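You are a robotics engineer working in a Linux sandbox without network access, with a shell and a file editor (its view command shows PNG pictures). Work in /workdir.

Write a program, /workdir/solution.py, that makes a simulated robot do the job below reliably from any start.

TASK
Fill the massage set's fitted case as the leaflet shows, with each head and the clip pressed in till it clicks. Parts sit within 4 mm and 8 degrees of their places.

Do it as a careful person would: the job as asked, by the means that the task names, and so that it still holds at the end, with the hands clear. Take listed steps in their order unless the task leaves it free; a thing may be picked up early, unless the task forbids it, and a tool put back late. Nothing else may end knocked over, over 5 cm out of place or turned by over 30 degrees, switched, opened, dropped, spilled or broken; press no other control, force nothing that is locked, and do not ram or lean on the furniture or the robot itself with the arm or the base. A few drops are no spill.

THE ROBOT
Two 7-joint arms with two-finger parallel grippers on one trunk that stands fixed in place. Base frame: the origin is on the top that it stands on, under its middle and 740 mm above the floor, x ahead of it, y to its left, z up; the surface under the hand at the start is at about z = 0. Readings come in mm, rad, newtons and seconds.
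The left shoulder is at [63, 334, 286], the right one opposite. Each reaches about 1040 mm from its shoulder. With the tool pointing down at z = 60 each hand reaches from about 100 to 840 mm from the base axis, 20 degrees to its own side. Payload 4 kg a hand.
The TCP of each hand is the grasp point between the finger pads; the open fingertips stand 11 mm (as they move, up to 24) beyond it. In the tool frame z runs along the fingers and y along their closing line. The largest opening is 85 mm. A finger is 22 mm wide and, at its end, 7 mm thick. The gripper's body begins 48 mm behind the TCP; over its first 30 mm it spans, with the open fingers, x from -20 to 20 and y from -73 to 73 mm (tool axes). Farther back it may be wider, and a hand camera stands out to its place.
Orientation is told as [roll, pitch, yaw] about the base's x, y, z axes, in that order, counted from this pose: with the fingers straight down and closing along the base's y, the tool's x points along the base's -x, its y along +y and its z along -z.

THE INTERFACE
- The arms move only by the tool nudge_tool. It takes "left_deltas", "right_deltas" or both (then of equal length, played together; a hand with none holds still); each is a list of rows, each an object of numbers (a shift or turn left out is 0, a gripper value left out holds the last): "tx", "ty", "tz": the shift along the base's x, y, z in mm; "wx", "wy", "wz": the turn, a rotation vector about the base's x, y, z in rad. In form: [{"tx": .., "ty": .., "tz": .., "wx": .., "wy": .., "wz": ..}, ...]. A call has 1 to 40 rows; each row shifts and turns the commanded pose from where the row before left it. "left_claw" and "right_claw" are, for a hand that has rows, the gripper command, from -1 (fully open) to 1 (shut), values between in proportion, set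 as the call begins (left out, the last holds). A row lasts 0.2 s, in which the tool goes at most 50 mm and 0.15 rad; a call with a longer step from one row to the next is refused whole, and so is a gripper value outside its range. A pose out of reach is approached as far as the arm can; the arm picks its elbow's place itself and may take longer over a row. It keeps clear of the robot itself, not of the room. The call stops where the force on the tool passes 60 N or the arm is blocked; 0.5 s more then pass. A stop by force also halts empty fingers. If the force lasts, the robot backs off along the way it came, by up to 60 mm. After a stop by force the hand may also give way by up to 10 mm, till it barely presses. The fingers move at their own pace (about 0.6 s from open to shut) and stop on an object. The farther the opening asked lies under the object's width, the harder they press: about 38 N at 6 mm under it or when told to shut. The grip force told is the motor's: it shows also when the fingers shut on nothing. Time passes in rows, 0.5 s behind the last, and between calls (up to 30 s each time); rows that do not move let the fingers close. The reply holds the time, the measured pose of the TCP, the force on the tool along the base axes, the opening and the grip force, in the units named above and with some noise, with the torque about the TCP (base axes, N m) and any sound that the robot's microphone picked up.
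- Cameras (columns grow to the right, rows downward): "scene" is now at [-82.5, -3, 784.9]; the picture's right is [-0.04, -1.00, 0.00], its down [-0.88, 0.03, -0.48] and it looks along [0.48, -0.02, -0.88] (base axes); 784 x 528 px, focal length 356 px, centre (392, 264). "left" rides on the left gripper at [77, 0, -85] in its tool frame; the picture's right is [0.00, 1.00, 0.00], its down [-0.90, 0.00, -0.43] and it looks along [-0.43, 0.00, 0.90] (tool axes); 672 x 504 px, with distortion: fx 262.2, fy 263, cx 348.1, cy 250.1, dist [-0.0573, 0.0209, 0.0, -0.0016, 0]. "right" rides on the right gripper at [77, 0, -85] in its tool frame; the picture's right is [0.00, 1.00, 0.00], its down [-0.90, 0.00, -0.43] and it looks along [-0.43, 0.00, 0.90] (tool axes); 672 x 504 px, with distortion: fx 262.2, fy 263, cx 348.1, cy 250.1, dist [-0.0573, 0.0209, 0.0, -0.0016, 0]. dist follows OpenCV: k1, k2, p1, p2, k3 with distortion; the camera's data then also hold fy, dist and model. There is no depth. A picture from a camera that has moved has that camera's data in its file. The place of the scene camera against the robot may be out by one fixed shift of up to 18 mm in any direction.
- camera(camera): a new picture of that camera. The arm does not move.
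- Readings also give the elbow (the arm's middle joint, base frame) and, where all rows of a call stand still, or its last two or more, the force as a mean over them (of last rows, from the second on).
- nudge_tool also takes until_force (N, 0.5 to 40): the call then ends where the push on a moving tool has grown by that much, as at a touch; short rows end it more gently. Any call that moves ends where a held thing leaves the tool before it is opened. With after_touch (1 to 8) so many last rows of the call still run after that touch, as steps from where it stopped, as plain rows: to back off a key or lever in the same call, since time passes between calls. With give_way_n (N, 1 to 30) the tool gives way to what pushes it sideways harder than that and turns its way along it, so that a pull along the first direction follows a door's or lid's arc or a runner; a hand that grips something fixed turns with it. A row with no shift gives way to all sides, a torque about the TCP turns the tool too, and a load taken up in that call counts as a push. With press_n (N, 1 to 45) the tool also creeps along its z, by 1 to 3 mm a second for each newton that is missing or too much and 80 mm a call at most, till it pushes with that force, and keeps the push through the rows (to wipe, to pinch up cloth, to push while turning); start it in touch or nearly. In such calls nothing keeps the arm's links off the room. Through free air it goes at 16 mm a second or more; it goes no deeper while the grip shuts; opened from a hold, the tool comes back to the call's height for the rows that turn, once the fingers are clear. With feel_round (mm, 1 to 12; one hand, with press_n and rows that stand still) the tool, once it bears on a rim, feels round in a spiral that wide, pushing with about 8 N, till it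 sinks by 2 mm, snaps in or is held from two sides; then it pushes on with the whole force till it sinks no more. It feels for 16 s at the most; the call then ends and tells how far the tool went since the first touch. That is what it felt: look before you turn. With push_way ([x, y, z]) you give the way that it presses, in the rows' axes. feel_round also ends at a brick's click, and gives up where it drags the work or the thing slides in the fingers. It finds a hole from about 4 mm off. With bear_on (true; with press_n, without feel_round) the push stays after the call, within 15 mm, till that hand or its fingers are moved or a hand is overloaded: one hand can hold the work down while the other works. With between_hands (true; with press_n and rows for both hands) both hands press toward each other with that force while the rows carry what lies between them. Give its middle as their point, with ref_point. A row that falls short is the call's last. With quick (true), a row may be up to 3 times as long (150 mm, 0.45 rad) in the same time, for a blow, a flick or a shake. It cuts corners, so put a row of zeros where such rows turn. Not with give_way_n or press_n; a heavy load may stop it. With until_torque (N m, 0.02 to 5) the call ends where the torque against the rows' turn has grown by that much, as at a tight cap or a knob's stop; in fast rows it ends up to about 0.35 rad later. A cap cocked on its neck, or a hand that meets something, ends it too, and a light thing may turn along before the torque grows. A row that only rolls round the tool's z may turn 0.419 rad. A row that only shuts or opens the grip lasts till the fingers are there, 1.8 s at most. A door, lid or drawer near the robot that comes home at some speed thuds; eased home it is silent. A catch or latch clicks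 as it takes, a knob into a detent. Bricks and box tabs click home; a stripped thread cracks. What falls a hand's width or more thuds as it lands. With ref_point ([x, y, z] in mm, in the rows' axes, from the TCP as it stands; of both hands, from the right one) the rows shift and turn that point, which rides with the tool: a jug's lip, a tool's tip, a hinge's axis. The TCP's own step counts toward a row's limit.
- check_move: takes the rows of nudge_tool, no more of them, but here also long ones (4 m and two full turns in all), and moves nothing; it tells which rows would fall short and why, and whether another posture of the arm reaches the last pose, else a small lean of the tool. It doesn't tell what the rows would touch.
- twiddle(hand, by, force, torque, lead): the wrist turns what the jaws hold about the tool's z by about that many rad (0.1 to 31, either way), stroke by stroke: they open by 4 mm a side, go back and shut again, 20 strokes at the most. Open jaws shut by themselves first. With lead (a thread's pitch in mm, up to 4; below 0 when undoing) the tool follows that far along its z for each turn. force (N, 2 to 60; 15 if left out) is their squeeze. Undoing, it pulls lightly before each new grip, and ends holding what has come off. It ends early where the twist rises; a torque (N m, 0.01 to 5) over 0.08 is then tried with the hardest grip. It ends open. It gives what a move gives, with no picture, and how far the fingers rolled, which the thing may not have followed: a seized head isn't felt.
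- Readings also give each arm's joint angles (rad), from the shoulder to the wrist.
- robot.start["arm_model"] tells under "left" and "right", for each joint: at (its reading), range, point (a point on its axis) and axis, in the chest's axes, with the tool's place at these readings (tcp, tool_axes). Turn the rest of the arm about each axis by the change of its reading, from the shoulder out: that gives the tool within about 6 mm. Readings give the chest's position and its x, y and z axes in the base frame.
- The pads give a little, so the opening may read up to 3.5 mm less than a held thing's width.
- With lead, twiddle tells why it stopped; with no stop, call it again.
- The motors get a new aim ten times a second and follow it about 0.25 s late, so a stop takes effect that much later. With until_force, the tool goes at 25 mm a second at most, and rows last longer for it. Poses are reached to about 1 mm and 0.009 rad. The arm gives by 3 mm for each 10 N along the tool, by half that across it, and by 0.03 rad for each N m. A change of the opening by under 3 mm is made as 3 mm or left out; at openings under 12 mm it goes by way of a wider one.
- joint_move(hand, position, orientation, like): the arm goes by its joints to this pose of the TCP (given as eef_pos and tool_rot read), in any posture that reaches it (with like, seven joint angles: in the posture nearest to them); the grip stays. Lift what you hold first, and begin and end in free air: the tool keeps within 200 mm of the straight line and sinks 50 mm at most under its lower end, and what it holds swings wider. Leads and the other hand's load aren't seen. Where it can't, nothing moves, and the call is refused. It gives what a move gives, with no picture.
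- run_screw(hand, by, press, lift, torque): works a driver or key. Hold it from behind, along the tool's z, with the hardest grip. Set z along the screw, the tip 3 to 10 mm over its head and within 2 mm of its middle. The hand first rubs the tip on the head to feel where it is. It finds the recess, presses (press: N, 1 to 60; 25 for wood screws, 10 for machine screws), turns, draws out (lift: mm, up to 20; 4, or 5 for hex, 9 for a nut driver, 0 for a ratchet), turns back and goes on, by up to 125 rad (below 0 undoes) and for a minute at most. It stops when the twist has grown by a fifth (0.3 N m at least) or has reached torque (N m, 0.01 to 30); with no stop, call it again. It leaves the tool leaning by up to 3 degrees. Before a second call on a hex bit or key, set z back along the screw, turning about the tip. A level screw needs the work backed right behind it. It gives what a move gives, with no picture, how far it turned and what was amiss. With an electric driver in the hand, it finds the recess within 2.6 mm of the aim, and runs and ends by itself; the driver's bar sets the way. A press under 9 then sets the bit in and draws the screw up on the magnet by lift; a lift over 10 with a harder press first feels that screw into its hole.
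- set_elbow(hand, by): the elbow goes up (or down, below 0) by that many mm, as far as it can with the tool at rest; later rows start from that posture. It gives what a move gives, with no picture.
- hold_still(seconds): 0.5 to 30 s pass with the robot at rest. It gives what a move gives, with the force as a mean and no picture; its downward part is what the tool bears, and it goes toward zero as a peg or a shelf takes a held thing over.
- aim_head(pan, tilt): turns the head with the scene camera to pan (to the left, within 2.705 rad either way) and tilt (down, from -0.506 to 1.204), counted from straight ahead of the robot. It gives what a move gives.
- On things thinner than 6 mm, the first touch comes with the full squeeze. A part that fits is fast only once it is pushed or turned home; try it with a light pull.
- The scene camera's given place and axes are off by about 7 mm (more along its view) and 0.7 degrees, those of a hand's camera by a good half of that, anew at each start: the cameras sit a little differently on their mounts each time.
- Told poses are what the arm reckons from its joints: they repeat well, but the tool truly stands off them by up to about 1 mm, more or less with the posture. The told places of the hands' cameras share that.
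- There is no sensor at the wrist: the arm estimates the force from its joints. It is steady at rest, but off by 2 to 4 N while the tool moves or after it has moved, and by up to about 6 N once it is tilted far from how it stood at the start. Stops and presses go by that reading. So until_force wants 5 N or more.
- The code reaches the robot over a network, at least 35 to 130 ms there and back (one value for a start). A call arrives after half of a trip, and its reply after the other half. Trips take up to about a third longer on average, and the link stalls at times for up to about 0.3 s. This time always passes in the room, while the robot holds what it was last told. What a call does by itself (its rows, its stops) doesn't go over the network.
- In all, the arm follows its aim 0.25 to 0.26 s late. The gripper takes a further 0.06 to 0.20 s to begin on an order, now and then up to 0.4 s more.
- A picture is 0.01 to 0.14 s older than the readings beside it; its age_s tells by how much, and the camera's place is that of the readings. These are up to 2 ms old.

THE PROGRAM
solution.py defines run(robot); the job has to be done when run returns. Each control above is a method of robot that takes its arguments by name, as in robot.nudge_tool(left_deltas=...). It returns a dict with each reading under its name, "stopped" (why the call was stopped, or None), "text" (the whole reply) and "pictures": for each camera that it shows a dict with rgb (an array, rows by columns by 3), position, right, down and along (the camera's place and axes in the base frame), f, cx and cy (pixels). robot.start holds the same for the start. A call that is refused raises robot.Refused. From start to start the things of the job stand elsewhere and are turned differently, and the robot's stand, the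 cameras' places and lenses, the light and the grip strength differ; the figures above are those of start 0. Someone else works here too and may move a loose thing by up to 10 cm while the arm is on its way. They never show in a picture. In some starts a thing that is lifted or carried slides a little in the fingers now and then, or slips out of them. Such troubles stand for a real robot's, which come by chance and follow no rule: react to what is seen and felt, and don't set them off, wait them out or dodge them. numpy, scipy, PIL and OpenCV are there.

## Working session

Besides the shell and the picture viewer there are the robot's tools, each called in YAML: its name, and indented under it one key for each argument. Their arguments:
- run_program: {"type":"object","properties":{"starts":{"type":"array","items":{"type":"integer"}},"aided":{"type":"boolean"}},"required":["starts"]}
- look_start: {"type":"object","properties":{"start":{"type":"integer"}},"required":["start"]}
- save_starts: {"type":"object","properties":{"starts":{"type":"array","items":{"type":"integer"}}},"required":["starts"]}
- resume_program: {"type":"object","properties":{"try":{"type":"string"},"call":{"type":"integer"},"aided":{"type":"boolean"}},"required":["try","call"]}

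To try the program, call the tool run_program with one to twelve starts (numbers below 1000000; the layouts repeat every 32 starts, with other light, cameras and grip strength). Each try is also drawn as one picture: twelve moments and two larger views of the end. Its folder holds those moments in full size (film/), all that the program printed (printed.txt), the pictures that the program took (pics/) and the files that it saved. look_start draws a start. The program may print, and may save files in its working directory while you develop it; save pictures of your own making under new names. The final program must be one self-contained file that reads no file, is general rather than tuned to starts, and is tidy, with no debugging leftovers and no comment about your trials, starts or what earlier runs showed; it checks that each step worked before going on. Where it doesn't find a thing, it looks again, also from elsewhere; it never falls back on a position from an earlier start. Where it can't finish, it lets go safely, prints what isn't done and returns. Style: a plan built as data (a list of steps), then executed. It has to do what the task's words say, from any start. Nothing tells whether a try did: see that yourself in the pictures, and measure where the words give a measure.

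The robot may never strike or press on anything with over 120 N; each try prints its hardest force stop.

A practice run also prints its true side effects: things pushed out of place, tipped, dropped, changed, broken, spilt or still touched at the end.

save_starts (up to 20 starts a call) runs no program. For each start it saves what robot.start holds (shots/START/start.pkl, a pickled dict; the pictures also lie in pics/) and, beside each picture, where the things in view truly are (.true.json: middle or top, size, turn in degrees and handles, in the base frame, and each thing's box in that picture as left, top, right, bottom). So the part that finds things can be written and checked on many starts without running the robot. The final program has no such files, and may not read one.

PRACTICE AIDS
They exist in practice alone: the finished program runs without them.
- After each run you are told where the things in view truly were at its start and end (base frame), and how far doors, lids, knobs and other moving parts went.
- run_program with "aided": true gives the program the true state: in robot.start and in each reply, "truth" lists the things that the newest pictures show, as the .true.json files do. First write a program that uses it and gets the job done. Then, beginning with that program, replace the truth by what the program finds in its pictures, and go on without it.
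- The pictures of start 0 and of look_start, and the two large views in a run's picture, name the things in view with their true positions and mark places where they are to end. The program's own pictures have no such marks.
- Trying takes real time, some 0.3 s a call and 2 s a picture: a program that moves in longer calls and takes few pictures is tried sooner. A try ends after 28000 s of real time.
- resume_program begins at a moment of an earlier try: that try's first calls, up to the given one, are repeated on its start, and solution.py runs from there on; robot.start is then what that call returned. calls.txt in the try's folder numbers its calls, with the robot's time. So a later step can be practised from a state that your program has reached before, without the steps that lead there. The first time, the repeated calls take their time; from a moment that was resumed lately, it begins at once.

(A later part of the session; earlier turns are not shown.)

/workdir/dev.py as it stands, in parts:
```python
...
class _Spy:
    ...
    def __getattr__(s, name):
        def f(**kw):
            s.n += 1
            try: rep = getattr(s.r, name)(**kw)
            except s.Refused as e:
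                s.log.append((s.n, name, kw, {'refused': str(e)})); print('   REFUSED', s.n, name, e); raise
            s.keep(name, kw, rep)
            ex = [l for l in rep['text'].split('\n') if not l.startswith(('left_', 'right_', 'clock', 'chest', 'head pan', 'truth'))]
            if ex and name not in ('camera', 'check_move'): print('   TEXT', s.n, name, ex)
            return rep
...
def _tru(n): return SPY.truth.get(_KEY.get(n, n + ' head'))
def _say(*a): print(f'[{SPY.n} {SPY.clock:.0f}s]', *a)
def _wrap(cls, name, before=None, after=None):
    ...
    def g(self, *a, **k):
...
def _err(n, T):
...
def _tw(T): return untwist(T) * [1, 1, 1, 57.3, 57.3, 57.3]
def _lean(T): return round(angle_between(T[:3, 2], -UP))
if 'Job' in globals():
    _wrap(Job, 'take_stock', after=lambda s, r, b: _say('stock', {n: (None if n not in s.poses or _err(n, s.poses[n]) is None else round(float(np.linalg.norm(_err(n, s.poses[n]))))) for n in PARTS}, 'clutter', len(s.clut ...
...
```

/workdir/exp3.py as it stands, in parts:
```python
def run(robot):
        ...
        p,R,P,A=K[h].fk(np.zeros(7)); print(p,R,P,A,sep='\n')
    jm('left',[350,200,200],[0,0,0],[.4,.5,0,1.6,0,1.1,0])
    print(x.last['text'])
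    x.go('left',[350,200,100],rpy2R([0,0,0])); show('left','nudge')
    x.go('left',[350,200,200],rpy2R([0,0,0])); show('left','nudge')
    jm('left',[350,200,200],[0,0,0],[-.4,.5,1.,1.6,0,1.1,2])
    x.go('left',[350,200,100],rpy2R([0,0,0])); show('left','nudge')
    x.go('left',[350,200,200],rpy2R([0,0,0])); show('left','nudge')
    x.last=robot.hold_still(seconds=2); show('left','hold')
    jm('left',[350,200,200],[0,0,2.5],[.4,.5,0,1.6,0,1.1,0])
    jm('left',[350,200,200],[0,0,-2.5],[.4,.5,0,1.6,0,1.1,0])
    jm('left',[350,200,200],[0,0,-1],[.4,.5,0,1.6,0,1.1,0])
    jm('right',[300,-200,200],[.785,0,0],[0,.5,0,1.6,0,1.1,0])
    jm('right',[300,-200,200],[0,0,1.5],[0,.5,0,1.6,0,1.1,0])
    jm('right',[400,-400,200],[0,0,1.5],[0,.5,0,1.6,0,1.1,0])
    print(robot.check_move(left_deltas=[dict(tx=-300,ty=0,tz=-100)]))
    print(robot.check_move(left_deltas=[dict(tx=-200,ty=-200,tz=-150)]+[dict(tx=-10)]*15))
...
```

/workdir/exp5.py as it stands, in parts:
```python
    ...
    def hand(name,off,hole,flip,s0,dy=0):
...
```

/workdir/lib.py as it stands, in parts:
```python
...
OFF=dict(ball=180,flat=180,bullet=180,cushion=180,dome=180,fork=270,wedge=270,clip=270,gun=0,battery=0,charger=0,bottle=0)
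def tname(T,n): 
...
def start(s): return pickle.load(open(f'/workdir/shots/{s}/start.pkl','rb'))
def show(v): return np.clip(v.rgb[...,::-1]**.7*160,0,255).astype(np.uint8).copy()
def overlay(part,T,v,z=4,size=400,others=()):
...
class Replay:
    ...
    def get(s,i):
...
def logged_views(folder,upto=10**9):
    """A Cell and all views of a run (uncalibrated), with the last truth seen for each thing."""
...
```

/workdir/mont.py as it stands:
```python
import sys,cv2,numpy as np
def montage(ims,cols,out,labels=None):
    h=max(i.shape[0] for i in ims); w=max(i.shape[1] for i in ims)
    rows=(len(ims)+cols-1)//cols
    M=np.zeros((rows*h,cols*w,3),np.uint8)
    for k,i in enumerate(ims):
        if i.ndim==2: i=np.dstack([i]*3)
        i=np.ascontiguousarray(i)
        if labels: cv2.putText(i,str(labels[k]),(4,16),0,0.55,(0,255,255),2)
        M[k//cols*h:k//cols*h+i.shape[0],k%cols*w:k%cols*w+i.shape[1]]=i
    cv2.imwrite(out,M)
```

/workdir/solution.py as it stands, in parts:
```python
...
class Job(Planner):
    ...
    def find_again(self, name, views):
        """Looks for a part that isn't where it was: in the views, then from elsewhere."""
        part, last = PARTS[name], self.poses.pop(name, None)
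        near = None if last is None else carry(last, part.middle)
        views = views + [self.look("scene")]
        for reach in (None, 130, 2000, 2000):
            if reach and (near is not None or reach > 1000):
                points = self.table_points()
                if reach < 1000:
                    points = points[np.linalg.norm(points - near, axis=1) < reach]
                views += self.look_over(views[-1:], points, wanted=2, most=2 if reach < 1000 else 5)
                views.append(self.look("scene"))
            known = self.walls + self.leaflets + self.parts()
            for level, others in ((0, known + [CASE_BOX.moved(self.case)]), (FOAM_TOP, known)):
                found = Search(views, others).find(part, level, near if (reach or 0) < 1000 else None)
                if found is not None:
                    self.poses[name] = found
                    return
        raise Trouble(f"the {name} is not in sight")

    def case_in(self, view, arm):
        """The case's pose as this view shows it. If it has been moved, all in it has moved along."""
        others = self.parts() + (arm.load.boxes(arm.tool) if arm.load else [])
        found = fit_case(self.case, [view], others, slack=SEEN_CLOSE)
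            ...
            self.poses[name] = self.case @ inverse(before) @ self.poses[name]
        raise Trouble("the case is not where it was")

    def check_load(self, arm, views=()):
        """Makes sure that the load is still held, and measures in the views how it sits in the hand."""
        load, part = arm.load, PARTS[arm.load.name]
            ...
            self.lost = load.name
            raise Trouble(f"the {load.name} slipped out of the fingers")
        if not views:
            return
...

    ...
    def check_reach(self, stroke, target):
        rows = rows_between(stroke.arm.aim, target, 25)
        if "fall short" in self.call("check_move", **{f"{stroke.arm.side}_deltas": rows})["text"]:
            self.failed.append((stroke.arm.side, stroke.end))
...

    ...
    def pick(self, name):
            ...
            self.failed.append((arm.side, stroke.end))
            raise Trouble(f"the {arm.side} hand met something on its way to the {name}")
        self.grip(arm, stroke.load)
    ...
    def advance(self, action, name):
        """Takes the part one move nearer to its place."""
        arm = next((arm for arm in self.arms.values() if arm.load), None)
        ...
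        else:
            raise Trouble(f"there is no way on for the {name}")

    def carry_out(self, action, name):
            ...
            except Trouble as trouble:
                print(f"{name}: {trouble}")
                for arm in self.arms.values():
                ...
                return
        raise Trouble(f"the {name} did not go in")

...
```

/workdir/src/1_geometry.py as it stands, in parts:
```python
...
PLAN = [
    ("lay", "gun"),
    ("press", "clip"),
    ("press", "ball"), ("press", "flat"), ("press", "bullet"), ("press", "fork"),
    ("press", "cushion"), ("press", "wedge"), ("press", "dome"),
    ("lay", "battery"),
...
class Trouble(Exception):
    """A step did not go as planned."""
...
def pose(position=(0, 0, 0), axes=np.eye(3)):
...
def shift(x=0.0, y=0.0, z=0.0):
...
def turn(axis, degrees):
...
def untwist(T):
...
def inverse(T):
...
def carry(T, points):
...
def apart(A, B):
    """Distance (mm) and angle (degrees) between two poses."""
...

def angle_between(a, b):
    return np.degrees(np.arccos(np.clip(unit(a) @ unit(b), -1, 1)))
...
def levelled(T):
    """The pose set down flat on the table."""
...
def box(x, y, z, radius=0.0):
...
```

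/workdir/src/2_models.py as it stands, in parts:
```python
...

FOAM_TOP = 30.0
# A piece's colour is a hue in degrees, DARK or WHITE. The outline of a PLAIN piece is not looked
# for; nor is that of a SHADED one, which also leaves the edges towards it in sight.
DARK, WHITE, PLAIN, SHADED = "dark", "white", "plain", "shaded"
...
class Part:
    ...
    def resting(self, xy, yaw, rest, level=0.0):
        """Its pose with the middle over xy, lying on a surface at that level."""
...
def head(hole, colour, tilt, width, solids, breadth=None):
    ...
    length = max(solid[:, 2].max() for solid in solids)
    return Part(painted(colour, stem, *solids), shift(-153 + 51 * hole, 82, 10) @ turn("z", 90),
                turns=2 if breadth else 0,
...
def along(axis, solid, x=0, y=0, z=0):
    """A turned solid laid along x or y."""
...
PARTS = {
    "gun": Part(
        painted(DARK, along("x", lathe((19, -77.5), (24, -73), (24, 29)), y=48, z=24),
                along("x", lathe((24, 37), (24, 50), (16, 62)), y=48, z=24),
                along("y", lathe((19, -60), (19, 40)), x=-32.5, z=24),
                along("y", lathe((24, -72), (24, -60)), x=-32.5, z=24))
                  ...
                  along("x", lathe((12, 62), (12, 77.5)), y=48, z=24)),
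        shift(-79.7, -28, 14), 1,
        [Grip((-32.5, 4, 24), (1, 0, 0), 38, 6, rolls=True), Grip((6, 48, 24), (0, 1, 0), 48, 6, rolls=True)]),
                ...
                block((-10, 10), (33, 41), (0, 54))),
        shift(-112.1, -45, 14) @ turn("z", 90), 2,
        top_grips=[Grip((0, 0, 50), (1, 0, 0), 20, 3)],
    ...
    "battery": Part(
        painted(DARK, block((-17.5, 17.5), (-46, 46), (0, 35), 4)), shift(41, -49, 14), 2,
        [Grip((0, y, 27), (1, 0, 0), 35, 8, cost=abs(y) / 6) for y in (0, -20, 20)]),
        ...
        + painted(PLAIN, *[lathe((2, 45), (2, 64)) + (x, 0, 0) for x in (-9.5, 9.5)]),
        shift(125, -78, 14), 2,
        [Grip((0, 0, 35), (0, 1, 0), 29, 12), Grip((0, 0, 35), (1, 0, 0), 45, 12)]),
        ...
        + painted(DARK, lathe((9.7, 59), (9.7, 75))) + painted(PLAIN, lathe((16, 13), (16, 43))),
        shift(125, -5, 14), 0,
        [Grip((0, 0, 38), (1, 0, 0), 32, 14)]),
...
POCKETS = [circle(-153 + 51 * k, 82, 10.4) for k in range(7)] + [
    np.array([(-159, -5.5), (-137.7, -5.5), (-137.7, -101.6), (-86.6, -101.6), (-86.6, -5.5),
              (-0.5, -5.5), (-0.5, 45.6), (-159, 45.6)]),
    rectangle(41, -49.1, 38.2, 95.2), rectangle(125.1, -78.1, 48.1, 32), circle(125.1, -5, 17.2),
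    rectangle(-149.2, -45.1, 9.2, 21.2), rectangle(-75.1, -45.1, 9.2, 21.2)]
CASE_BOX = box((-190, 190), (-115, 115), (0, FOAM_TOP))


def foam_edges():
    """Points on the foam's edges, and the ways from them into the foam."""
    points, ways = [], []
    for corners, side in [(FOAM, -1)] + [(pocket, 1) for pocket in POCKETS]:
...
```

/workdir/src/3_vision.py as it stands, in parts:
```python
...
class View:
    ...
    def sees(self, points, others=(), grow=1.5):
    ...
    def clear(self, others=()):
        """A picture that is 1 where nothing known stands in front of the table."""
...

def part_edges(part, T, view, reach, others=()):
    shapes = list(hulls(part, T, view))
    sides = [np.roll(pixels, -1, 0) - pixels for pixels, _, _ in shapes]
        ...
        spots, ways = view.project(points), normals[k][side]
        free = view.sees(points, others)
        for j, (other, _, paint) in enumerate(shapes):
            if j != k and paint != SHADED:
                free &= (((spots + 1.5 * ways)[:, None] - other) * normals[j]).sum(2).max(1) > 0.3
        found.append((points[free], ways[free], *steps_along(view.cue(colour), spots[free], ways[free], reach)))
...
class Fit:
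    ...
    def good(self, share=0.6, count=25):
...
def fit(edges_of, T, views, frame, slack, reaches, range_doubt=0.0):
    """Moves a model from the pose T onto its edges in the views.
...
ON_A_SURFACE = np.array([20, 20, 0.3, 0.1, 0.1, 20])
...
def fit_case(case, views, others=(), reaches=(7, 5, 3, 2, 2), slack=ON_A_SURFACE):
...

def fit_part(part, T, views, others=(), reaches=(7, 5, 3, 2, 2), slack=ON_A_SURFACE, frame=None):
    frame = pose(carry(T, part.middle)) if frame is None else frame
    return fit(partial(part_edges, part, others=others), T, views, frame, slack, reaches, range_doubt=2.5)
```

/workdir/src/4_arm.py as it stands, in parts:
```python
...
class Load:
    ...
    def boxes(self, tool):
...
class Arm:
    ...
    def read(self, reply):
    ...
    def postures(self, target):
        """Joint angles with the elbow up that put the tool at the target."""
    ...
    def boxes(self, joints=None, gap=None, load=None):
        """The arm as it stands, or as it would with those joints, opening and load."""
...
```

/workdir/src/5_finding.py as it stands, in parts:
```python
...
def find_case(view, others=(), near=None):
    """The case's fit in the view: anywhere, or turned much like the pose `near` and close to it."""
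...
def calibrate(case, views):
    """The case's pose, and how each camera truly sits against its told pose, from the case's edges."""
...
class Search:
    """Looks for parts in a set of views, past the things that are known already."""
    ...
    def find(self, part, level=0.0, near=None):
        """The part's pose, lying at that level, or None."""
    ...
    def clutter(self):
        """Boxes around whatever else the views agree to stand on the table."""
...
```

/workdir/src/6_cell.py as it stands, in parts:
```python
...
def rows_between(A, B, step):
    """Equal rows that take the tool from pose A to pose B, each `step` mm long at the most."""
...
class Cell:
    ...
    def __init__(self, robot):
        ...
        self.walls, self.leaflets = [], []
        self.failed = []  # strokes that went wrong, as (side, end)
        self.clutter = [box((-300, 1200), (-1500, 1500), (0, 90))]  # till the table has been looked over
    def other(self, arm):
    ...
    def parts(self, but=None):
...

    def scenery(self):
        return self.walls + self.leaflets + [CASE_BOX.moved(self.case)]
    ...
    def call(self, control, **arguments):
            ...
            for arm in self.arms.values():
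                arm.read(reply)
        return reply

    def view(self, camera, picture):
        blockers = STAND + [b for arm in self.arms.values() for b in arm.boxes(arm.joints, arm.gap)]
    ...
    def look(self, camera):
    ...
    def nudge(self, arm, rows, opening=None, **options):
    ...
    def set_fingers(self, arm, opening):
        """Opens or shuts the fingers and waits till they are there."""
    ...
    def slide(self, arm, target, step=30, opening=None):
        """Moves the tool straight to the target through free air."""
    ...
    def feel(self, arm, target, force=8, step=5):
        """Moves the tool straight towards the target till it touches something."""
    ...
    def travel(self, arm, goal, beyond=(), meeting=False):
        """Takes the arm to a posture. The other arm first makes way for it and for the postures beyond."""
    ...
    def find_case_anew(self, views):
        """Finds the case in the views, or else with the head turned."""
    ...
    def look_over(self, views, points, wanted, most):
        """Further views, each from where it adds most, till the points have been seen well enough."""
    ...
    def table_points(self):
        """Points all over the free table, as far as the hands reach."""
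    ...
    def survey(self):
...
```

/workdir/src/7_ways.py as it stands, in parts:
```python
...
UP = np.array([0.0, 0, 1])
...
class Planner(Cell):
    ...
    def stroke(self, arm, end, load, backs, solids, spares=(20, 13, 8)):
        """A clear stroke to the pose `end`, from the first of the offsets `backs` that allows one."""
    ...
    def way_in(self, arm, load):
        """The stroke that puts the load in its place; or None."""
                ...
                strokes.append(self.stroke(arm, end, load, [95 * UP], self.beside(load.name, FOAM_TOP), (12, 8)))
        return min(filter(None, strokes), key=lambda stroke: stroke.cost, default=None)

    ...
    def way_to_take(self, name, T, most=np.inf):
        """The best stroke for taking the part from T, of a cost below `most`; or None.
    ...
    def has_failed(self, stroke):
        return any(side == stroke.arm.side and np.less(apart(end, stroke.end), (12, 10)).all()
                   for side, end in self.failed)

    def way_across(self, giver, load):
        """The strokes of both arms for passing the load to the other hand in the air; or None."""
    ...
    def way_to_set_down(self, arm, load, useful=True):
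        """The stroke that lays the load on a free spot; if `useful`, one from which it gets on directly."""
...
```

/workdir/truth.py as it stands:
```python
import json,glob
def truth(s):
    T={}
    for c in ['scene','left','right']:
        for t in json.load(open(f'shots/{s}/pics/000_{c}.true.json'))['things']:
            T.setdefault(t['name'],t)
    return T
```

View /workdir/tmp/a.png

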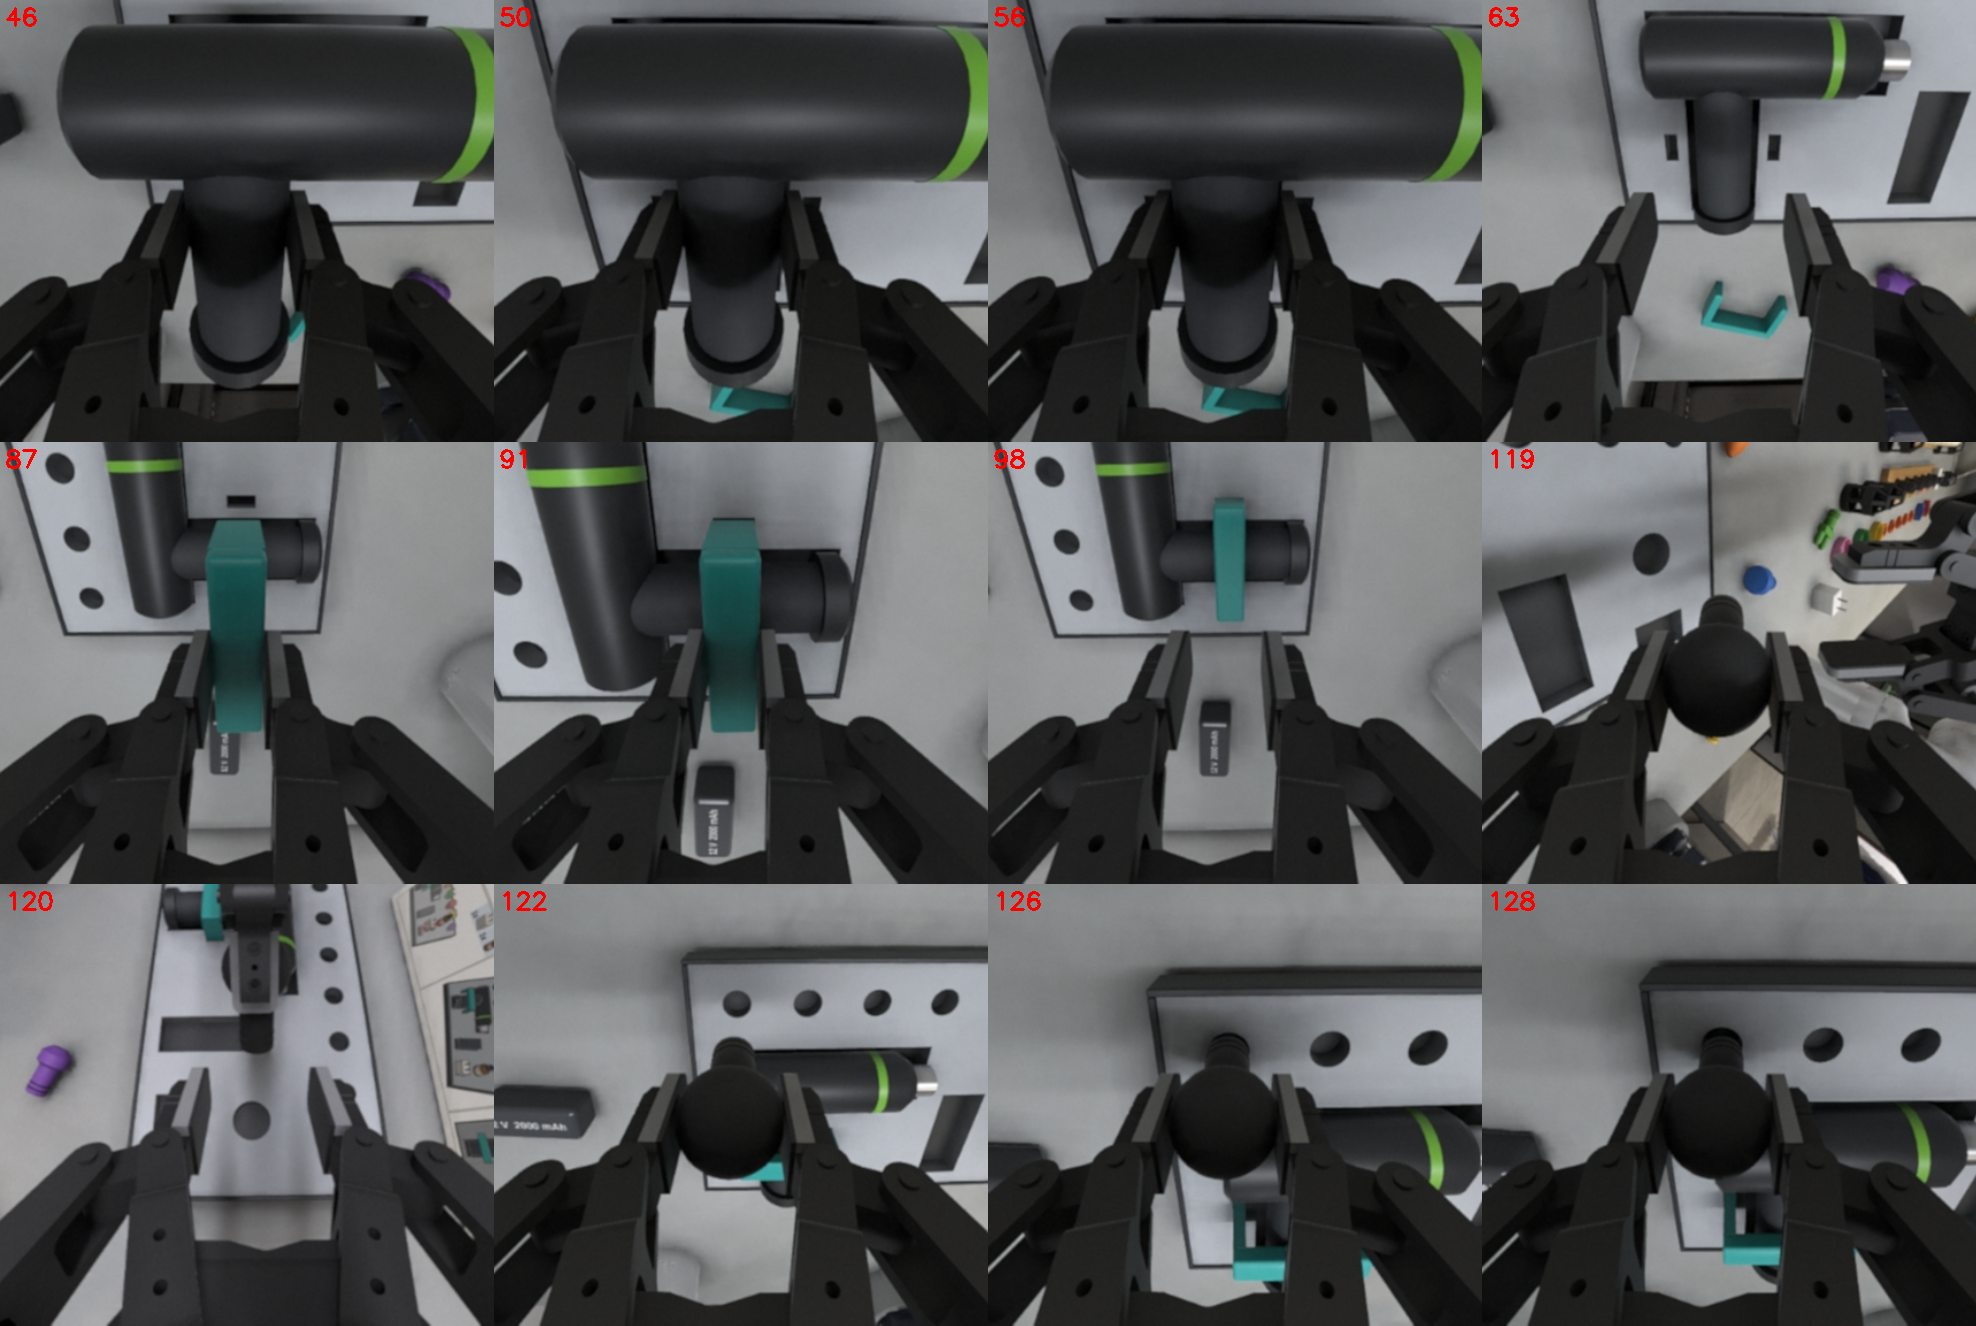

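```bash
cd /workdir && python - <<'E'
import re
def sub(f,a,b,n=1):
    s=open(f).read(); assert s.count(a)>=1,(f,a); open(f,'w').write(s.replace(a,b) if n==0 else s.replace(a,b,n))
m='src/2_models.py'
sub(m,'FOAM_TOP = 30.0\n','FOAM_TOP, FLOOR = 30.0, 12.0  # the heights of the foam and of its pockets\' floors\n')
sub(m,'82, 10) @','82, FLOOR) @')
for a in ('-79.7, -28, 14','-112.1, -45, 14','41, -49, 14','125, -78, 14','125, -5, 14'): sub(m,a,a[:-2]+'FLOOR')
sub(m,'''CASE_BOX = box((-190, 190), (-115, 115), (0, FOAM_TOP))
''','''CASE_BOX = box((-190, 190), (-115, 115), (0, FOAM_TOP))
CASE_DARKS = [box(*zip(patch.min(0), patch.max(0)), (FOAM_TOP - 1, FOAM_TOP))
              for patch in (*POCKETS[:7], POCKETS[7][1:5], POCKETS[7][[0, 6]], *POCKETS[8:])]
CASE_DARKS += [box((s * 186, s * 190), (-115, 115), (0, FOAM_TOP)) for s in (-1, 1)]
CASE_DARKS += [box((-190, 190), (s * 111, s * 115), (0, FOAM_TOP)) for s in (-1, 1)]
''')
v='src/3_vision.py'
sub(v,'def part_edges(part, T, view, reach, others=()):\n','def part_edges(part, T, view, reach, others=(), darks=()):\n    """The part\'s outline, but for what the `others` hide and what is dark before the `darks`."""\n')
sub(v,'''        free = view.sees(points, others)
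''','''        free = view.sees(points, others)
        if colour == DARK:
            free &= view.sees(10 * points - 9 * view.eye[:3, 3], darks)
''')
sub(v,'''def fit_part(part, T, views, others=(), reaches=(7, 5, 3, 2, 2), slack=ON_A_SURFACE, frame=None):
    frame = pose(carry(T, part.middle)) if frame is None else frame
    return fit(partial(part_edges, part, others=others), T, views, frame, slack, reaches, range_doubt=2.5)
''','''def fit_part(part, T, views, others=(), darks=(), reaches=(7, 5, 3, 2, 2), slack=ON_A_SURFACE, frame=None):
    frame = pose(carry(T, part.middle)) if frame is None else frame
    edges_of = partial(part_edges, part, others=others, darks=darks)
    return fit(edges_of, T, views, frame, slack, reaches, range_doubt=2.5)
''')
c='src/6_cell.py'
sub(c,'''        self.failed = []  # strokes''','''        self.clicked = False
        self.failed = []  # strokes''')
sub(c,'''                arm.read(reply)
        return reply
''','''                arm.read(reply)
        self.clicked |= any(sound in str(reply.get("heard")) for sound in ("snap", "click"))
        return reply
''')
sub(c,'''    def scenery(self):''','''    def darks(self, but=None):
        """The dark things, before which a dark outline does not show."""
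        return [b.moved(self.case) for b in CASE_DARKS] + [
            b.moved(T) for name, T in self.poses.items() if name != but and DARK in PARTS[name].colours
            for b in PARTS[name].boxes]

    def scenery(self):''')
sub('dev.py',"""ex = [l for l in rep['text'].split('\\n') if not l.startswith(('left_', 'right_', 'clock', 'chest', 'head pan', 'truth'))]""","""ex = [l[:200] for l in rep['text'].split('\\n') if not l.startswith(('left_', 'right_', 'clock', 'chest', 'head pan', 'truth')) and 'joints allow' not in l and 'by as much as was asked' not in l]""")
E
cat > src/8_job.py <<'E'
# ---------------------------------------------------------------------------- the job

# How far a thing may be off, in mm along and in degrees about the axes.
IN_THE_HAND = np.array([1.5, 1, 1, 2, 3, 2])  # a held part, in the tool's axes
SLIPPED = np.array([8, 1.5, 8, 5, 25, 5])
SEEN_CLOSE = np.array([5, 5, 0.7, 0.15, 0.15, 2])  # the case, as one camera sees it
LEFT_THERE = np.array([3, 3, 3, 4, 4, 4])  # a part that has been let go
TOUCH, PRESS = 10, 36  # newtons
MOVES_PER_STEP = 16


def within(A, B, distance, angle):
    return np.less(apart(A, B), (distance, angle)).all()


class Job(Planner):
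    def __init__(self, robot):
        super().__init__(robot)
        self.done = []
        self.lost = {}  # where each missing part was last
        self.way_out = {}  # for a hand that is down among things, the free pose from which it went in

    # ------------------------------------------------------------------------ seeing

    def take_stock(self):
        views = self.survey()
        search = Search(views, self.scenery())
        for name in sorted(PARTS, key=lambda name: -PARTS[name].size):
            found = search.find(PARTS[name])
            if found is not None:
                self.poses[name] = found
                if DARK in PARTS[name].colours:
                    search = Search(views, self.scenery() + self.parts())
        self.clutter = Search(views, self.scenery() + self.parts()).clutter()

    def lose(self, name, why):
        self.lost[name] = carry(self.poses.pop(name), PARTS[name].middle)
        raise Trouble(f"the {name} {why}")

    def find_again(self, name):
        """Looks for a missing part from where the cameras are, then from near it, then from all over."""
        part, near = PARTS[name], self.lost.get(name)
        self.call("hold_still", seconds=1.5)
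        views = [self.look(camera) for camera in self.fixes]
        for reach in (0, 130, np.inf, np.inf)[2 * (near is None):]:
            points = self.table_points()
            if reach < np.inf:
                points = points[np.linalg.norm(points - near, axis=1) < reach]
            if len(points):
                views += self.look_over(views[-1:], points, wanted=2, most=2 if reach < np.inf else 5)
                views.append(self.look("scene"))
            known = self.walls + self.leaflets + self.parts()
            for level, others in ((0, known + [CASE_BOX.moved(self.case)]), (FOAM_TOP, known)):
                found = Search(views, others).find(part, level, near if reach < np.inf else None)
                if found is not None:
                    self.poses[name] = found
                    return
        raise Trouble(f"the {name} is not in sight")

    def refit(self, stroke):
        """Measures where the part lies, with the camera of the hand that is about to take it."""
        name = stroke.load.name
        found = fit_part(PARTS[name], self.poses[name], [self.look(stroke.arm.side)], self.parts(but=name),
                         self.darks(but=name), reaches=(9, 7, 5, 3, 2, 2))
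        if not found.good():
            self.failed.append(stroke)
            self.lose(name, "is not where it was")
        self.poses[name] = found.pose
        return found.pose

    def case_in(self, view, arm):
        """The case's pose as this view shows it. If it has been moved, all in it has moved along."""
        others = self.parts() + (arm.load.boxes(arm.tool) if arm.load else [])
        found = fit_case(self.case, [view], others, slack=SEEN_CLOSE)
        if found.good(0.6, 30) and apart(found.pose, self.case)[0] < 4:
            return found.pose
        self.withdraw(arm)
        before, self.case = self.case, self.find_case_anew([self.look("scene"), self.look(arm.side)])[0]
        for name in self.done:
            self.poses[name] = self.case @ inverse(before) @ self.poses[name]
        raise Trouble("the case is not where it was")

    def check_grip(self, arm):
        load = arm.load
        if load and arm.gap < load.width / 2:
            self.poses[load.name], arm.load = arm.tool @ load.pose, None
            self.lose(load.name, "slipped out of the fingers")

    def check_load(self, arm, views):
        """Makes sure that the load is still held, and measures in the views how it sits in the hand."""
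        self.check_grip(arm)
        T, frame = arm.tool @ arm.load.pose, arm.tool @ shift(z=10)
        measure = partial(fit_part, PARTS[arm.load.name], views=views, darks=self.darks(), frame=frame)
        best, refined = measure(T, reaches=()), measure(T, slack=IN_THE_HAND)
        if len(views) > 1 or refined.share > best.share + 0.05:
            best = refined
        if not best.good(0.75, 15):
            guesses = [frame @ shift(z=z) @ turn("y", pitch) @ inverse(frame) @ T
                       for pitch, z in product((0, -15, 15, -30, 30), (0, 6))]
            slipped = max((measure(guess, reaches=(14, 10, 7, 5, 3, 2, 2), slack=SLIPPED) for guess in guesses),
                          key=lambda found: found.share * found.count - sum(apart(found.pose, T)) / 2)
            if slipped.share > best.share + 0.12 and slipped.count > best.count:
                best = slipped
        arm.load.pose = inverse(arm.tool) @ best.pose

    def check_seat(self, arm, name, place):
        """Tells whether the arm's camera shows the part in its place."""
        view = self.look(arm.side)
        case = self.case_in(view, arm)
        found = fit_part(PARTS[name], case @ place, [view], self.parts(but=name) + [CASE_BOX.moved(case)],
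                         self.darks(but=name), slack=LEFT_THERE)
        return found.good(0.6, 15) and within(found.pose, case @ place, 4, 7)

    # ------------------------------------------------------------------------ handling

    def go_to_start(self, stroke):
        if not stroke.arm.load and abs(stroke.arm.gap - stroke.opening) > 3:
            self.set_fingers(stroke.arm, stroke.opening)
        self.travel(stroke.arm, stroke.postures[0], stroke.postures[1:])

    def give_up_on(self, stroke, why):
        self.failed.append(stroke)
        raise Trouble(f"the {stroke.arm.side} hand {why} the {stroke.load.name}")

    def set_out(self, stroke, end):
        """Makes sure that the stroke's end is in reach, and notes the way back from it."""
        rows = rows_between(stroke.arm.aim, end, 25)
        if "fall short" in self.call("check_move", **{f"{stroke.arm.side}_deltas": rows})["text"]:
            self.give_up_on(stroke, "falls short with")
        self.way_out[stroke.arm.side] = stroke.start[:3, 3] - stroke.end[:3, 3] + end[:3, 3]

    def withdraw(self, arm):
        """Takes the hand back to the free place from which it went in."""
        if arm.side in self.way_out:
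            way = self.way_out[arm.side] - arm.aim[:3, 3]
            self.slide(arm, pose(way / 4) @ arm.aim, step=8)
            self.slide(arm, pose(way * 3 / 4) @ arm.aim)
            del self.way_out[arm.side]

    def grip(self, stroke, T):
        """Shuts the fingers on the part at T, which centres it between them."""
        arm, load = stroke.arm, copy.copy(stroke.load)
        self.set_fingers(arm, 0)
        if not load.width - 5 < arm.gap < load.width + 3:
            self.set_fingers(arm, stroke.opening)
            self.give_up_on(stroke, "got no proper grip on")
        off = carry(inverse(arm.tool) @ T @ inverse(load.pose), (0, 0, 10)) - (0, 0, 10)
        load.pose = pose(off * (1, 0, 1)) @ load.pose
        arm.load = load

    def let_go(self, arm, opening):
        self.set_fingers(arm, opening)
        self.poses[arm.load.name], arm.load = arm.tool @ arm.load.pose, None

    def pick(self, stroke):
        arm, name, planned = stroke.arm, stroke.load.name, self.poses[stroke.load.name]
        self.go_to_start(stroke)
        end = self.refit(stroke) @ inverse(planned) @ stroke.end
        if not within(end, stroke.end, 5, 6):
            return
        end[2, 3] = stroke.end[2, 3]
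        self.set_out(stroke, end)
        self.feel(arm, end)
        moved = self.refit(stroke) @ inverse(planned)
        if not within(moved @ stroke.end, end, 4, 6):
            raise Trouble(f"the {name} has moved")
        if not within(arm.tool, end, 3, 3):
            self.give_up_on(stroke, "met something on its way to")
        self.grip(stroke, moved @ stroke.end @ stroke.load.pose)
        del self.poses[name]
        self.withdraw(arm)

    def hand_over(self, giving, taking):
        giver, taker = giving.arm, taking.arm
        offset = inverse(giving.end @ giver.load.pose) @ taking.end
        if abs(taker.gap - taking.opening) > 3:
            self.set_fingers(taker, taking.opening)
        self.travel(giver, giving.postures[1])
        self.travel(taker, taking.postures[0], meeting=True)
        self.check_load(giver, [self.look(taker.side), self.look(giver.side)])
        end = giver.tool @ giver.load.pose @ offset
        if not within(end, taking.end, 8, 8):
            return
        self.set_out(taking, end)
        self.slide(taker, end @ shift(z=-40))
        self.feel(taker, end)
        self.check_grip(giver)
        if not within(taker.tool, end, 3, 3):
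            self.give_up_on(taking, "met something on its way to")
        self.grip(taking, end @ taking.load.pose)
        del self.way_out[taker.side]
        self.set_fingers(giver, giving.opening)
        giver.load, self.way_out[giver.side] = None, giving.start[:3, 3]
        self.withdraw(giver)
        self.check_load(taker, [self.look(taker.side), self.look(giver.side)])

    def set_down(self, stroke):
        arm = stroke.arm
        self.go_to_start(stroke)
        self.check_load(arm, [self.look(arm.side)])
        end = stroke.end @ stroke.load.pose @ inverse(arm.load.pose)
        if not within(end, stroke.end, 8, 8):
            return
        self.set_out(stroke, end)
        self.feel(arm, shift(z=-5) @ end, force=6)
        self.let_go(arm, stroke.opening)
        self.withdraw(arm)

    def line_up(self, stroke, place):
        """Brings the load just over its place, steering by the hand's camera; tells whether it got there."""
        arm, above = stroke.arm, shift(z=FOAM_TOP + 3 - place[2, 3])
        for k in range(4):
            view = self.look(arm.side)
            self.check_load(arm, [view])
            end = self.case_in(view, arm) @ place @ inverse(arm.load.pose)
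            if not within(end, stroke.end, 8, 8):
                return False
            if k == 0:
                self.set_out(stroke, end)
                self.slide(arm, shift(z=85) @ end)
                self.feel(arm, above @ end)
                continue
            close = within(above @ end @ arm.load.pose, arm.tool @ arm.load.pose, 1, 1)
            self.slide(arm, above @ end @ inverse(arm.tool) @ arm.aim)
            if close:
                break
        return True

    def lower_in(self, stroke, place):
        """Lowers the load into its pocket; where it meets the rim, the hand feels round for the opening."""
        arm, self.clicked = stroke.arm, False

        def height():
            return (arm.tool @ arm.load.pose)[2, 3] - place[2, 3]

        self.feel(arm, shift(z=-height() - 12) @ arm.aim, force=TOUCH)
        if height() > 8:
            self.nudge(arm, [{}] * 2, press_n=TOUCH, feel_round=4, push_way=[0, 0, -1])
            arm.aim = arm.tool
        self.check_grip(arm)
        if height() > 8:
            raise Trouble(f"the {arm.load.name} stays on the rim")

    def press_home(self, arm):
        """Pushes straight down till it clicks."""
        if not self.clicked:
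            self.feel(arm, shift(z=-40) @ arm.aim, force=PRESS, step=2)

    def put_in(self, action, stroke):
        arm, name = stroke.arm, stroke.load.name
        place = inverse(self.case) @ stroke.end @ stroke.load.pose
        self.go_to_start(stroke)
        if not self.line_up(stroke, place):
            return self.withdraw(arm)
        self.lower_in(stroke, place)
        if action == "press":
            self.press_home(arm)
        self.let_go(arm, stroke.opening)
        self.withdraw(arm)
        self.check_seat(arm, name, place)
        self.poses[name] = self.case @ place
        self.done.append(name)

    # ------------------------------------------------------------------------ the steps

    def advance(self, action, name):
        """Takes the part one move nearer to its place."""
        for arm in self.arms.values():
            self.withdraw(arm)
            self.check_grip(arm)
        arm = next((arm for arm in self.arms.values() if arm.load), None)
        if arm is None and name not in self.poses:
            self.find_again(name)
        elif arm is None and (stroke := self.way_to_take(name, self.poses[name])):
            self.pick(stroke)
        elif arm and (stroke := self.way_in(arm, arm.load)):
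            self.put_in(action, stroke)
        elif arm and (strokes := self.way_across(arm, arm.load)):
            self.hand_over(*strokes)
        elif arm and (stroke := self.way_to_set_down(arm, arm.load)):
            self.set_down(stroke)
        else:
            self.failed.clear()
            raise Trouble(f"there is no way on for the {name}")

    def carry_out(self, action, name):
        self.failed.clear()
        for _ in range(MOVES_PER_STEP):
            try:
                self.advance(action, name)
            except Trouble as trouble:
                print(f"{name}: {trouble}")
            if name in self.done:
                return
        raise Trouble(f"the {name} did not go in")


def run(robot):
    job = Job(robot)
    job.take_stock()
    for action, name in PLAN:
        job.carry_out(action, name)
E
python - <<'E'
def sub(f,a,b):
    s=open(f).read(); assert s.count(a)==1,(f,a); open(f,'w').write(s.replace(a,b))
import os; os.chdir('/workdir')
sub('src/7_ways.py','''        return any(side == stroke.arm.side and np.less(apart(end, stroke.end), (12, 10)).all()
                   for side, end in self.failed)''','''        return any(other.arm is stroke.arm and within(other.end, stroke.end, 12, 10) for other in self.failed)''')
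sub('src/7_ways.py','''        return min(filter(None, strokes), key''','''        strokes = [stroke for stroke in strokes if stroke and not self.has_failed(stroke)]
        return min(strokes, key''')
sub('src/6_cell.py','# strokes that went wrong, as (side, end)','# strokes that went wrong')
w='''def within(A, B, distance, angle):
    return np.less(apart(A, B), (distance, angle)).all()


'''
sub('src/8_job.py',w,'')
sub('src/1_geometry.py','def angle_between',w+'def angle_between')
s=open('dev.py').read(); s=s[:s.index("if 'Job' in globals()")]
s+='''def _hand(a):
    t = _tru(a.load.name); T = a.tool @ a.load.pose
    return t and f"err {_err(a.load.name, T)} tilt {angle_between(T[:3, 2], UP):.0f}/{t['tilt']}"
if 'Job' in globals():
    _wrap(Job, 'take_stock', after=lambda s, r, b: _say('stock', {n: (None if n not in s.poses or _err(n, s.poses[n]) is None else round(float(np.linalg.norm(_err(n, s.poses[n]))))) for n in PARTS}, 'clutter', len(s.clutter)))
    _wrap(Job, 'carry_out', before=lambda s, a, n: _say('=====', n))
    _wrap(Job, 'go_to_start', before=lambda s, k: _say('stroke', k.arm.side, k.load.name, 'at', k.end[:3, 3].round(), 'lean', _lean(k.end), 'w', k.load.width, 'cost', round(k.cost, 1)))
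    _wrap(Job, 'hand_over', before=lambda s, g, t: _say('handover', g.end[:3, 3].round(), _tw(inverse(g.end) @ t.end).round()))
    _wrap(Job, 'find_again', before=lambda s, n: _say('FIND AGAIN', n), after=lambda s, r, b, n: _say(' found', _err(n, s.poses[n]), _tru(n)))
    _wrap(Job, 'park', before=lambda s, a, k: _say('park', a.side))
    _wrap(Job, 'feel', after=lambda s, r, b, a, T, **k: (r['stopped'] or apart(a.tool, T)[0] > 1.5) and _say(' feel', k, 'miss', a.tool[:3, 3] - T[:3, 3], 'gap', a.gap, bool(r['stopped']), a.load and f'bottom {(a.tool @ a.load.pose)[2, 3]:.1f}'))
    def _fits():
        r = ' '.join(_FITS[:3]) + (f' +{len(_FITS) - 3}' if len(_FITS) > 3 else ''); _FITS.clear(); return r
    _FITS = []
    _wrap(Job, 'check_load', before=lambda s, a, v: (_FITS.clear(), a.load.pose)[1], after=lambda s, r, b, a, v: _say(' load', len(v), _fits(), _tw(shift(z=-10) @ a.load.pose @ inverse(b) @ shift(z=10)).round(1), _hand(a), 'gap', a.gap))
    _wrap(Job, 'refit', before=lambda s, k: _FITS.clear(), after=lambda s, r, b, k: _say(' refit', _fits(), _err(k.load.name, r)))
    _wrap(Job, 'case_in', after=lambda s, r, b, v, a: _say(' case', _tw(inverse(s.case) @ r).round(1)) if apart(s.case, r)[0] > 1.5 else 0)
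    _wrap(Job, 'check_seat', before=lambda s, *a: _FITS.clear(), after=lambda s, r, b, a, n, P: _say(' SEAT', n, r, _fits(), 'click', s.clicked, 'err', _err(n, s.case @ P), 'tilt', _tru(n) and _tru(n)['tilt']))
    _fit_part = fit_part
    def fit_part(part, T, views, *a, **k):
        r = _fit_part(part, T, views, *a, **k)
        _FITS.append(f'({r.share:.2f} n{r.count} {apart(T, r.pose)[0]:.1f}/{apart(T, r.pose)[1]:.1f})')
        return r
'''
open('dev.py','w').write(s)
E
./build.sh
```

```text
1803 solution.py
```

run_program:
  starts: [1,2]
  aided: true

```text
start 1: the program ran to its end; ended at 132 s after 44 calls; force stops 0; side effects: mg gun is still touched; picture: runs/012_start1/film.png
truly, at the start (base frame, mm): fitted case middle [370.0, 70.0, 15.0], turned -90.0 degrees; display massage gun middle [566.0, 426.0, 24.0], turned 125.0 degrees; battery pack middle [347.0, 408.0, 18.0], turned 177.0 degrees; charger middle [195.0, -405.0, 32.0], turned -170.0 degrees; oil bottle middle [587.0, -310.0, 38.0], turned -146.0 degrees; ball head middle [427.0, -271.0, 16.0], turned -74.0 degrees; flat head middle [286.0, -222.0, 15.0], turned -42.0 degrees; bullet head middle [463.0, -180.0, 12.0], turned -36.0 degrees; fork head middle [323.0, -397.0, 10.0], turned -124.0 degrees; cushion head middle [500.0, -352.0, 18.0], turned -54.0 degrees; wedge head middle [98.0, -146.0, 11.0], turned 48.0 degrees; dome head middle [156.0, -4.0, 14.0], turned -116.0 degrees; holding clip middle [115.0, 160.0, 10.0], turned -109.0 degrees; leaflet middle [649.0, 18.0, 133.0], turned -90.0 degrees; bulb cage middle [365.0, -475.0, 38.0], turned -90.0 degrees; bulb cage middle [365.0, -565.0, 38.0], turned -90.0 degrees
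truly, at the end (base frame, mm): fitted case middle [370.0, 70.0, 15.0], turned -90.0 degrees; display massage gun middle [565.0, 427.0, 124.0], turned 125.0 degrees; battery pack middle [347.0, 408.0, 18.0], turned 177.0 degrees; charger middle [195.0, -405.0, 32.0], turned -170.0 degrees; oil bottle middle [587.0, -310.0, 38.0], turned -146.0 degrees; ball head middle [427.0, -271.0, 16.0], turned -74.0 degrees; flat head middle [286.0, -222.0, 15.0], turned -42.0 degrees; bullet head middle [463.0, -180.0, 12.0], turned -36.0 degrees; fork head middle [323.0, -397.0, 10.0], turned -124.0 degrees; wedge head middle [98.0, -146.0, 11.0], turned 48.0 degrees; dome head middle [156.0, -4.0, 14.0], turned -116.0 degrees; holding clip middle [115.0, 160.0, 10.0], turned -109.0 degrees; leaflet middle [649.0, 18.0, 133.0], turned -90.0 degrees; pink shade middle [265.0, -475.0, 9.0], turned -90.0 degrees; bulb cage middle [365.0, -475.0, 38.0], turned -90.0 degrees
[8 22s] park left
[13 33s] park left
[35 87s] stock {'gun': 1, 'clip': 1, 'ball': 1, 'flat': 1, 'bullet': 1, 'fork': 2, 'cushion': 0, 'wedge': 0, 'dome': 1, 'battery': 1, 'charger': 1, 'bottle': 1} clutter 24
[35 87s] ===== gun
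[35 87s] stroke left gun at [581. 398.  42.] lean 0 w 38 cost 12.2
[38 121s]  refit (0.93 n268 0.6/0.1) [-0.5 -0.   0.2]
[41 127s]  refit (0.83 n227 2.2/0.1) [0.5 2.  0.2]
gun: there is no way on for the gun
gun: there is no way on for the gun
gun: there is no way on for the gun
gun: there is no way on for the gun
gun: there is no way on for the gun
gun: there is no way on for the gun
gun: there is no way on for the gun
gun: there is no way on for the gun
gun: there is no way on for the gun
gun: there is no way on for the gun
gun: there is no way on for the gun
gun: there is no way on for the gun
gun: there is no way on for the gun
gun: there is no way on for the gun
gun: there is no way on for the gun
Traceback (most recent call last):
  File "solution.py", line 1761, in run
    try: _run(SPY)
         ~~~~^^^^^
  File "solution.py", line 1732, in run
    job.carry_out(action, name)
    ~~~~~~~~~~~~~^^^^^^^^^^^^^^
  File "solution.py", line 1773, in g
    r = f(self, *a, **k)
  File "solution.py", line 1725, in carry_out
    raise Trouble(f"the {name} did not go in")
<run_path>.Trouble: the gun did not go in

calls 44 clock 131.6 real 552 cpu 512

start 2: the program ran to its end; ended at 155 s after 59 calls; force stops 0; side effects: mg gun is still touched; picture: runs/012_start2/film.png
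truly, at the start (base frame, mm): fitted case middle [346.0, 140.0, 15.0], turned -90.0 degrees; display massage gun middle [236.0, 477.0, 24.0], turned 166.0 degrees; battery pack middle [394.0, 445.0, 18.0], turned 85.0 degrees; charger middle [348.0, -231.0, 32.0], turned 161.0 degrees; oil bottle middle [170.0, -349.0, 38.0], turned -13.0 degrees; ball head middle [403.0, -348.0, 16.0], turned -118.0 degrees; flat head middle [123.0, -76.0, 15.0], turned -53.0 degrees; bullet head middle [548.0, -201.0, 12.0], turned -7.0 degrees; fork head middle [453.0, -199.0, 10.0], turned -147.0 degrees; cushion head middle [52.0, -125.0, 18.0], turned 98.0 degrees; wedge head middle [186.0, -203.0, 11.0], turned 122.0 degrees; dome head middle [156.0, 8.0, 14.0], turned -110.0 degrees; holding clip middle [32.0, 187.0, 10.0], turned 161.0 degrees; leaflet middle [581.0, 78.0, 133.0], turned -92.0 degrees; bulb cage middle [315.0, -425.0, 38.0], turned -90.0 degrees
truly, at the end (base frame, mm): fitted case middle [346.0, 140.0, 15.0], turned -90.0 degrees; display massage gun middle [261.0, 470.0, 121.0], turned 166.0 degrees; battery pack middle [394.0, 445.0, 18.0], turned 85.0 degrees; charger middle [348.0, -231.0, 32.0], turned 161.0 degrees; oil bottle middle [170.0, -349.0, 38.0], turned -13.0 degrees; ball head middle [403.0, -348.0, 16.0], turned -118.0 degrees; flat head middle [123.0, -76.0, 15.0], turned -53.0 degrees; bullet head middle [548.0, -201.0, 12.0], turned -7.0 degrees; fork head middle [453.0, -199.0, 10.0], turned -147.0 degrees; cushion head middle [52.0, -125.0, 18.0], turned 98.0 degrees; wedge head middle [186.0, -203.0, 11.0], turned 122.0 degrees; dome head middle [156.0, 8.0, 14.0], turned -110.0 degrees; holding clip middle [32.0, 187.0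, 10.0], turned 161.0 degrees; bulb cage middle [315.0, -425.0, 38.0], turned -90.0 degrees; bulb cage middle [315.0, -515.0, 38.0], turned -90.0 degrees; bulb cage middle [415.0, -570.0, 38.0], turned -90.0 degrees
[8 22s] park left
[34 84s] stock {'gun': 1, 'clip': 1, 'ball': 1, 'flat': 1, 'bullet': 3, 'fork': 1, 'cushion': 1, 'wedge': 1, 'dome': 1, 'battery': 1, 'charger': 2, 'bottle': 1} clutter 24
[34 84s] ===== gun
[34 84s] stroke left gun at [267. 470.  41.] lean 15 w 38 cost 14.5
[37 124s]  refit (0.65 n187 0.9/0.1) [ 0.2 -1.3  0.2]
gun: the gun is not where it was
[42 132s] FIND AGAIN gun
[51 141s]  found [-0.1 -0.5 -0. ] {'name': 'display massage gun', 'centre': [236.0, 477.0, 24.0], 'size': [155.0, 144.0, 48.0], 'yaw': 166.0, 'tilt': 0, 'foot_top_z': [0.0, 48.0]}
[51 141s] stroke left gun at [271. 464.  41.] lean 15 w 38 cost 15.0
[53 145s]  refit (0.75 n201 0.2/0.1) [-0.3 -0.7  0. ]
[56 150s]  refit (0.68 n138 1.2/0.1) [-0.6 -1.8  0. ]
gun: there is no way on for the gun
gun: there is no way on for the gun
gun: there is no way on for the gun
gun: there is no way on for the gun
gun: there is no way on for the gun
gun: there is no way on for the gun
gun: there is no way on for the gun
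gun: there is no way on for the gun
gun: there is no way on for the gun
gun: there is no way on for the gun
gun: there is no way on for the gun
gun: there is no way on for the gun
gun: there is no way on for the gun
Traceback (most recent call last):
  File "solution.py", line 1761, in run
    try: _run(SPY)
         ~~~~^^^^^
  File "solution.py", line 1732, in run
    job.carry_out(action, name)
    ~~~~~~~~~~~~~^^^^^^^^^^^^^^
  File "solution.py", line 1773, in g
    r = f(self, *a, **k)
  File "solution.py", line 1725, in carry_out
    raise Trouble(f"the {name} did not go in")
<run_path>.Trouble: the gun did not go in

calls 59 clock 154.9 real 537 cpu 489
```

```bash
cd /workdir && cat >> lib.py <<'E'
def calibrated(folder,upto=10**9):
    """Cell, views (dict by call number) calibrated on the survey, and the truth per call."""
    f=glob.glob(f'/workdir/runs/{folder}*')[0]
    c,V,T=logged_views(folder,upto); log=pickle.load(open(f+'/log.pkl','rb'))
    end=min([n for n,a,k,r in log if a=='nudge_tool']+[10**9])
    S=[v for v in V if v.n<end]
    c.case=levelled(find_case(V[0] if V[0].camera=='scene' else [v for v in V if v.camera=='scene'][0]).pose)
    for _ in range(2): c.case,fx=calibrate(c.case,S)
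    for v in V: v.eye=v.told@fx[v.camera]
    c.fixes.update(fx)
    return c,{v.n:v for v in V},{n:{t['name']:t for t in r.get('truth') or []} for n,a,k,r in log}
def true_pose(n,t):
    p=PARTS[n]; rest=p.rests[0] if t['tilt']>45 or len(p.rests)==1 else np.eye(4)
    T=p.resting(t['centre'][:2],t['yaw']+OFF[n],rest); T[2,3]+=t['foot_top_z'][0]; return T
E
python - <<'E'
from lib import *
ims=[]
for f,ns in (('012_start2',(37,40,53,56)),('012_start1',(38,41))):
    c,V,TT=calibrated(f)
    for n in ns:
        v=V[n]; t=tname(TT[ns[0]],'gun'); T=true_pose('gun',t)
        r=fit_part(PARTS['gun'],T,[v]); print(n,r.share,r.count,untwist(inverse(T)@r.pose))
        ims.append(overlay(PARTS['gun'],r.pose,v,size=640))
montage(ims,3,'tmp/a.png')
E
```

```text
37 0.6608391608391608 189 [-0.36  1.08  0.   -0.    0.    0.01]
40 0.44907407407407407 97 [ 0.63  2.91  0.07 -0.    0.    0.01]
53 0.7509293680297398 202 [ 0.16  0.7   0.01  0.   -0.    0.01]
56 0.6847290640394089 139 [ 0.19  1.92  0.03  0.   -0.    0.01]
38 0.9204152249134948 266 [ 0.28  0.34 -0.02  0.   -0.    0.  ]
41 0.8161764705882353 222 [ 1.44 -1.66  0.05  0.   -0.    0.  ]
```

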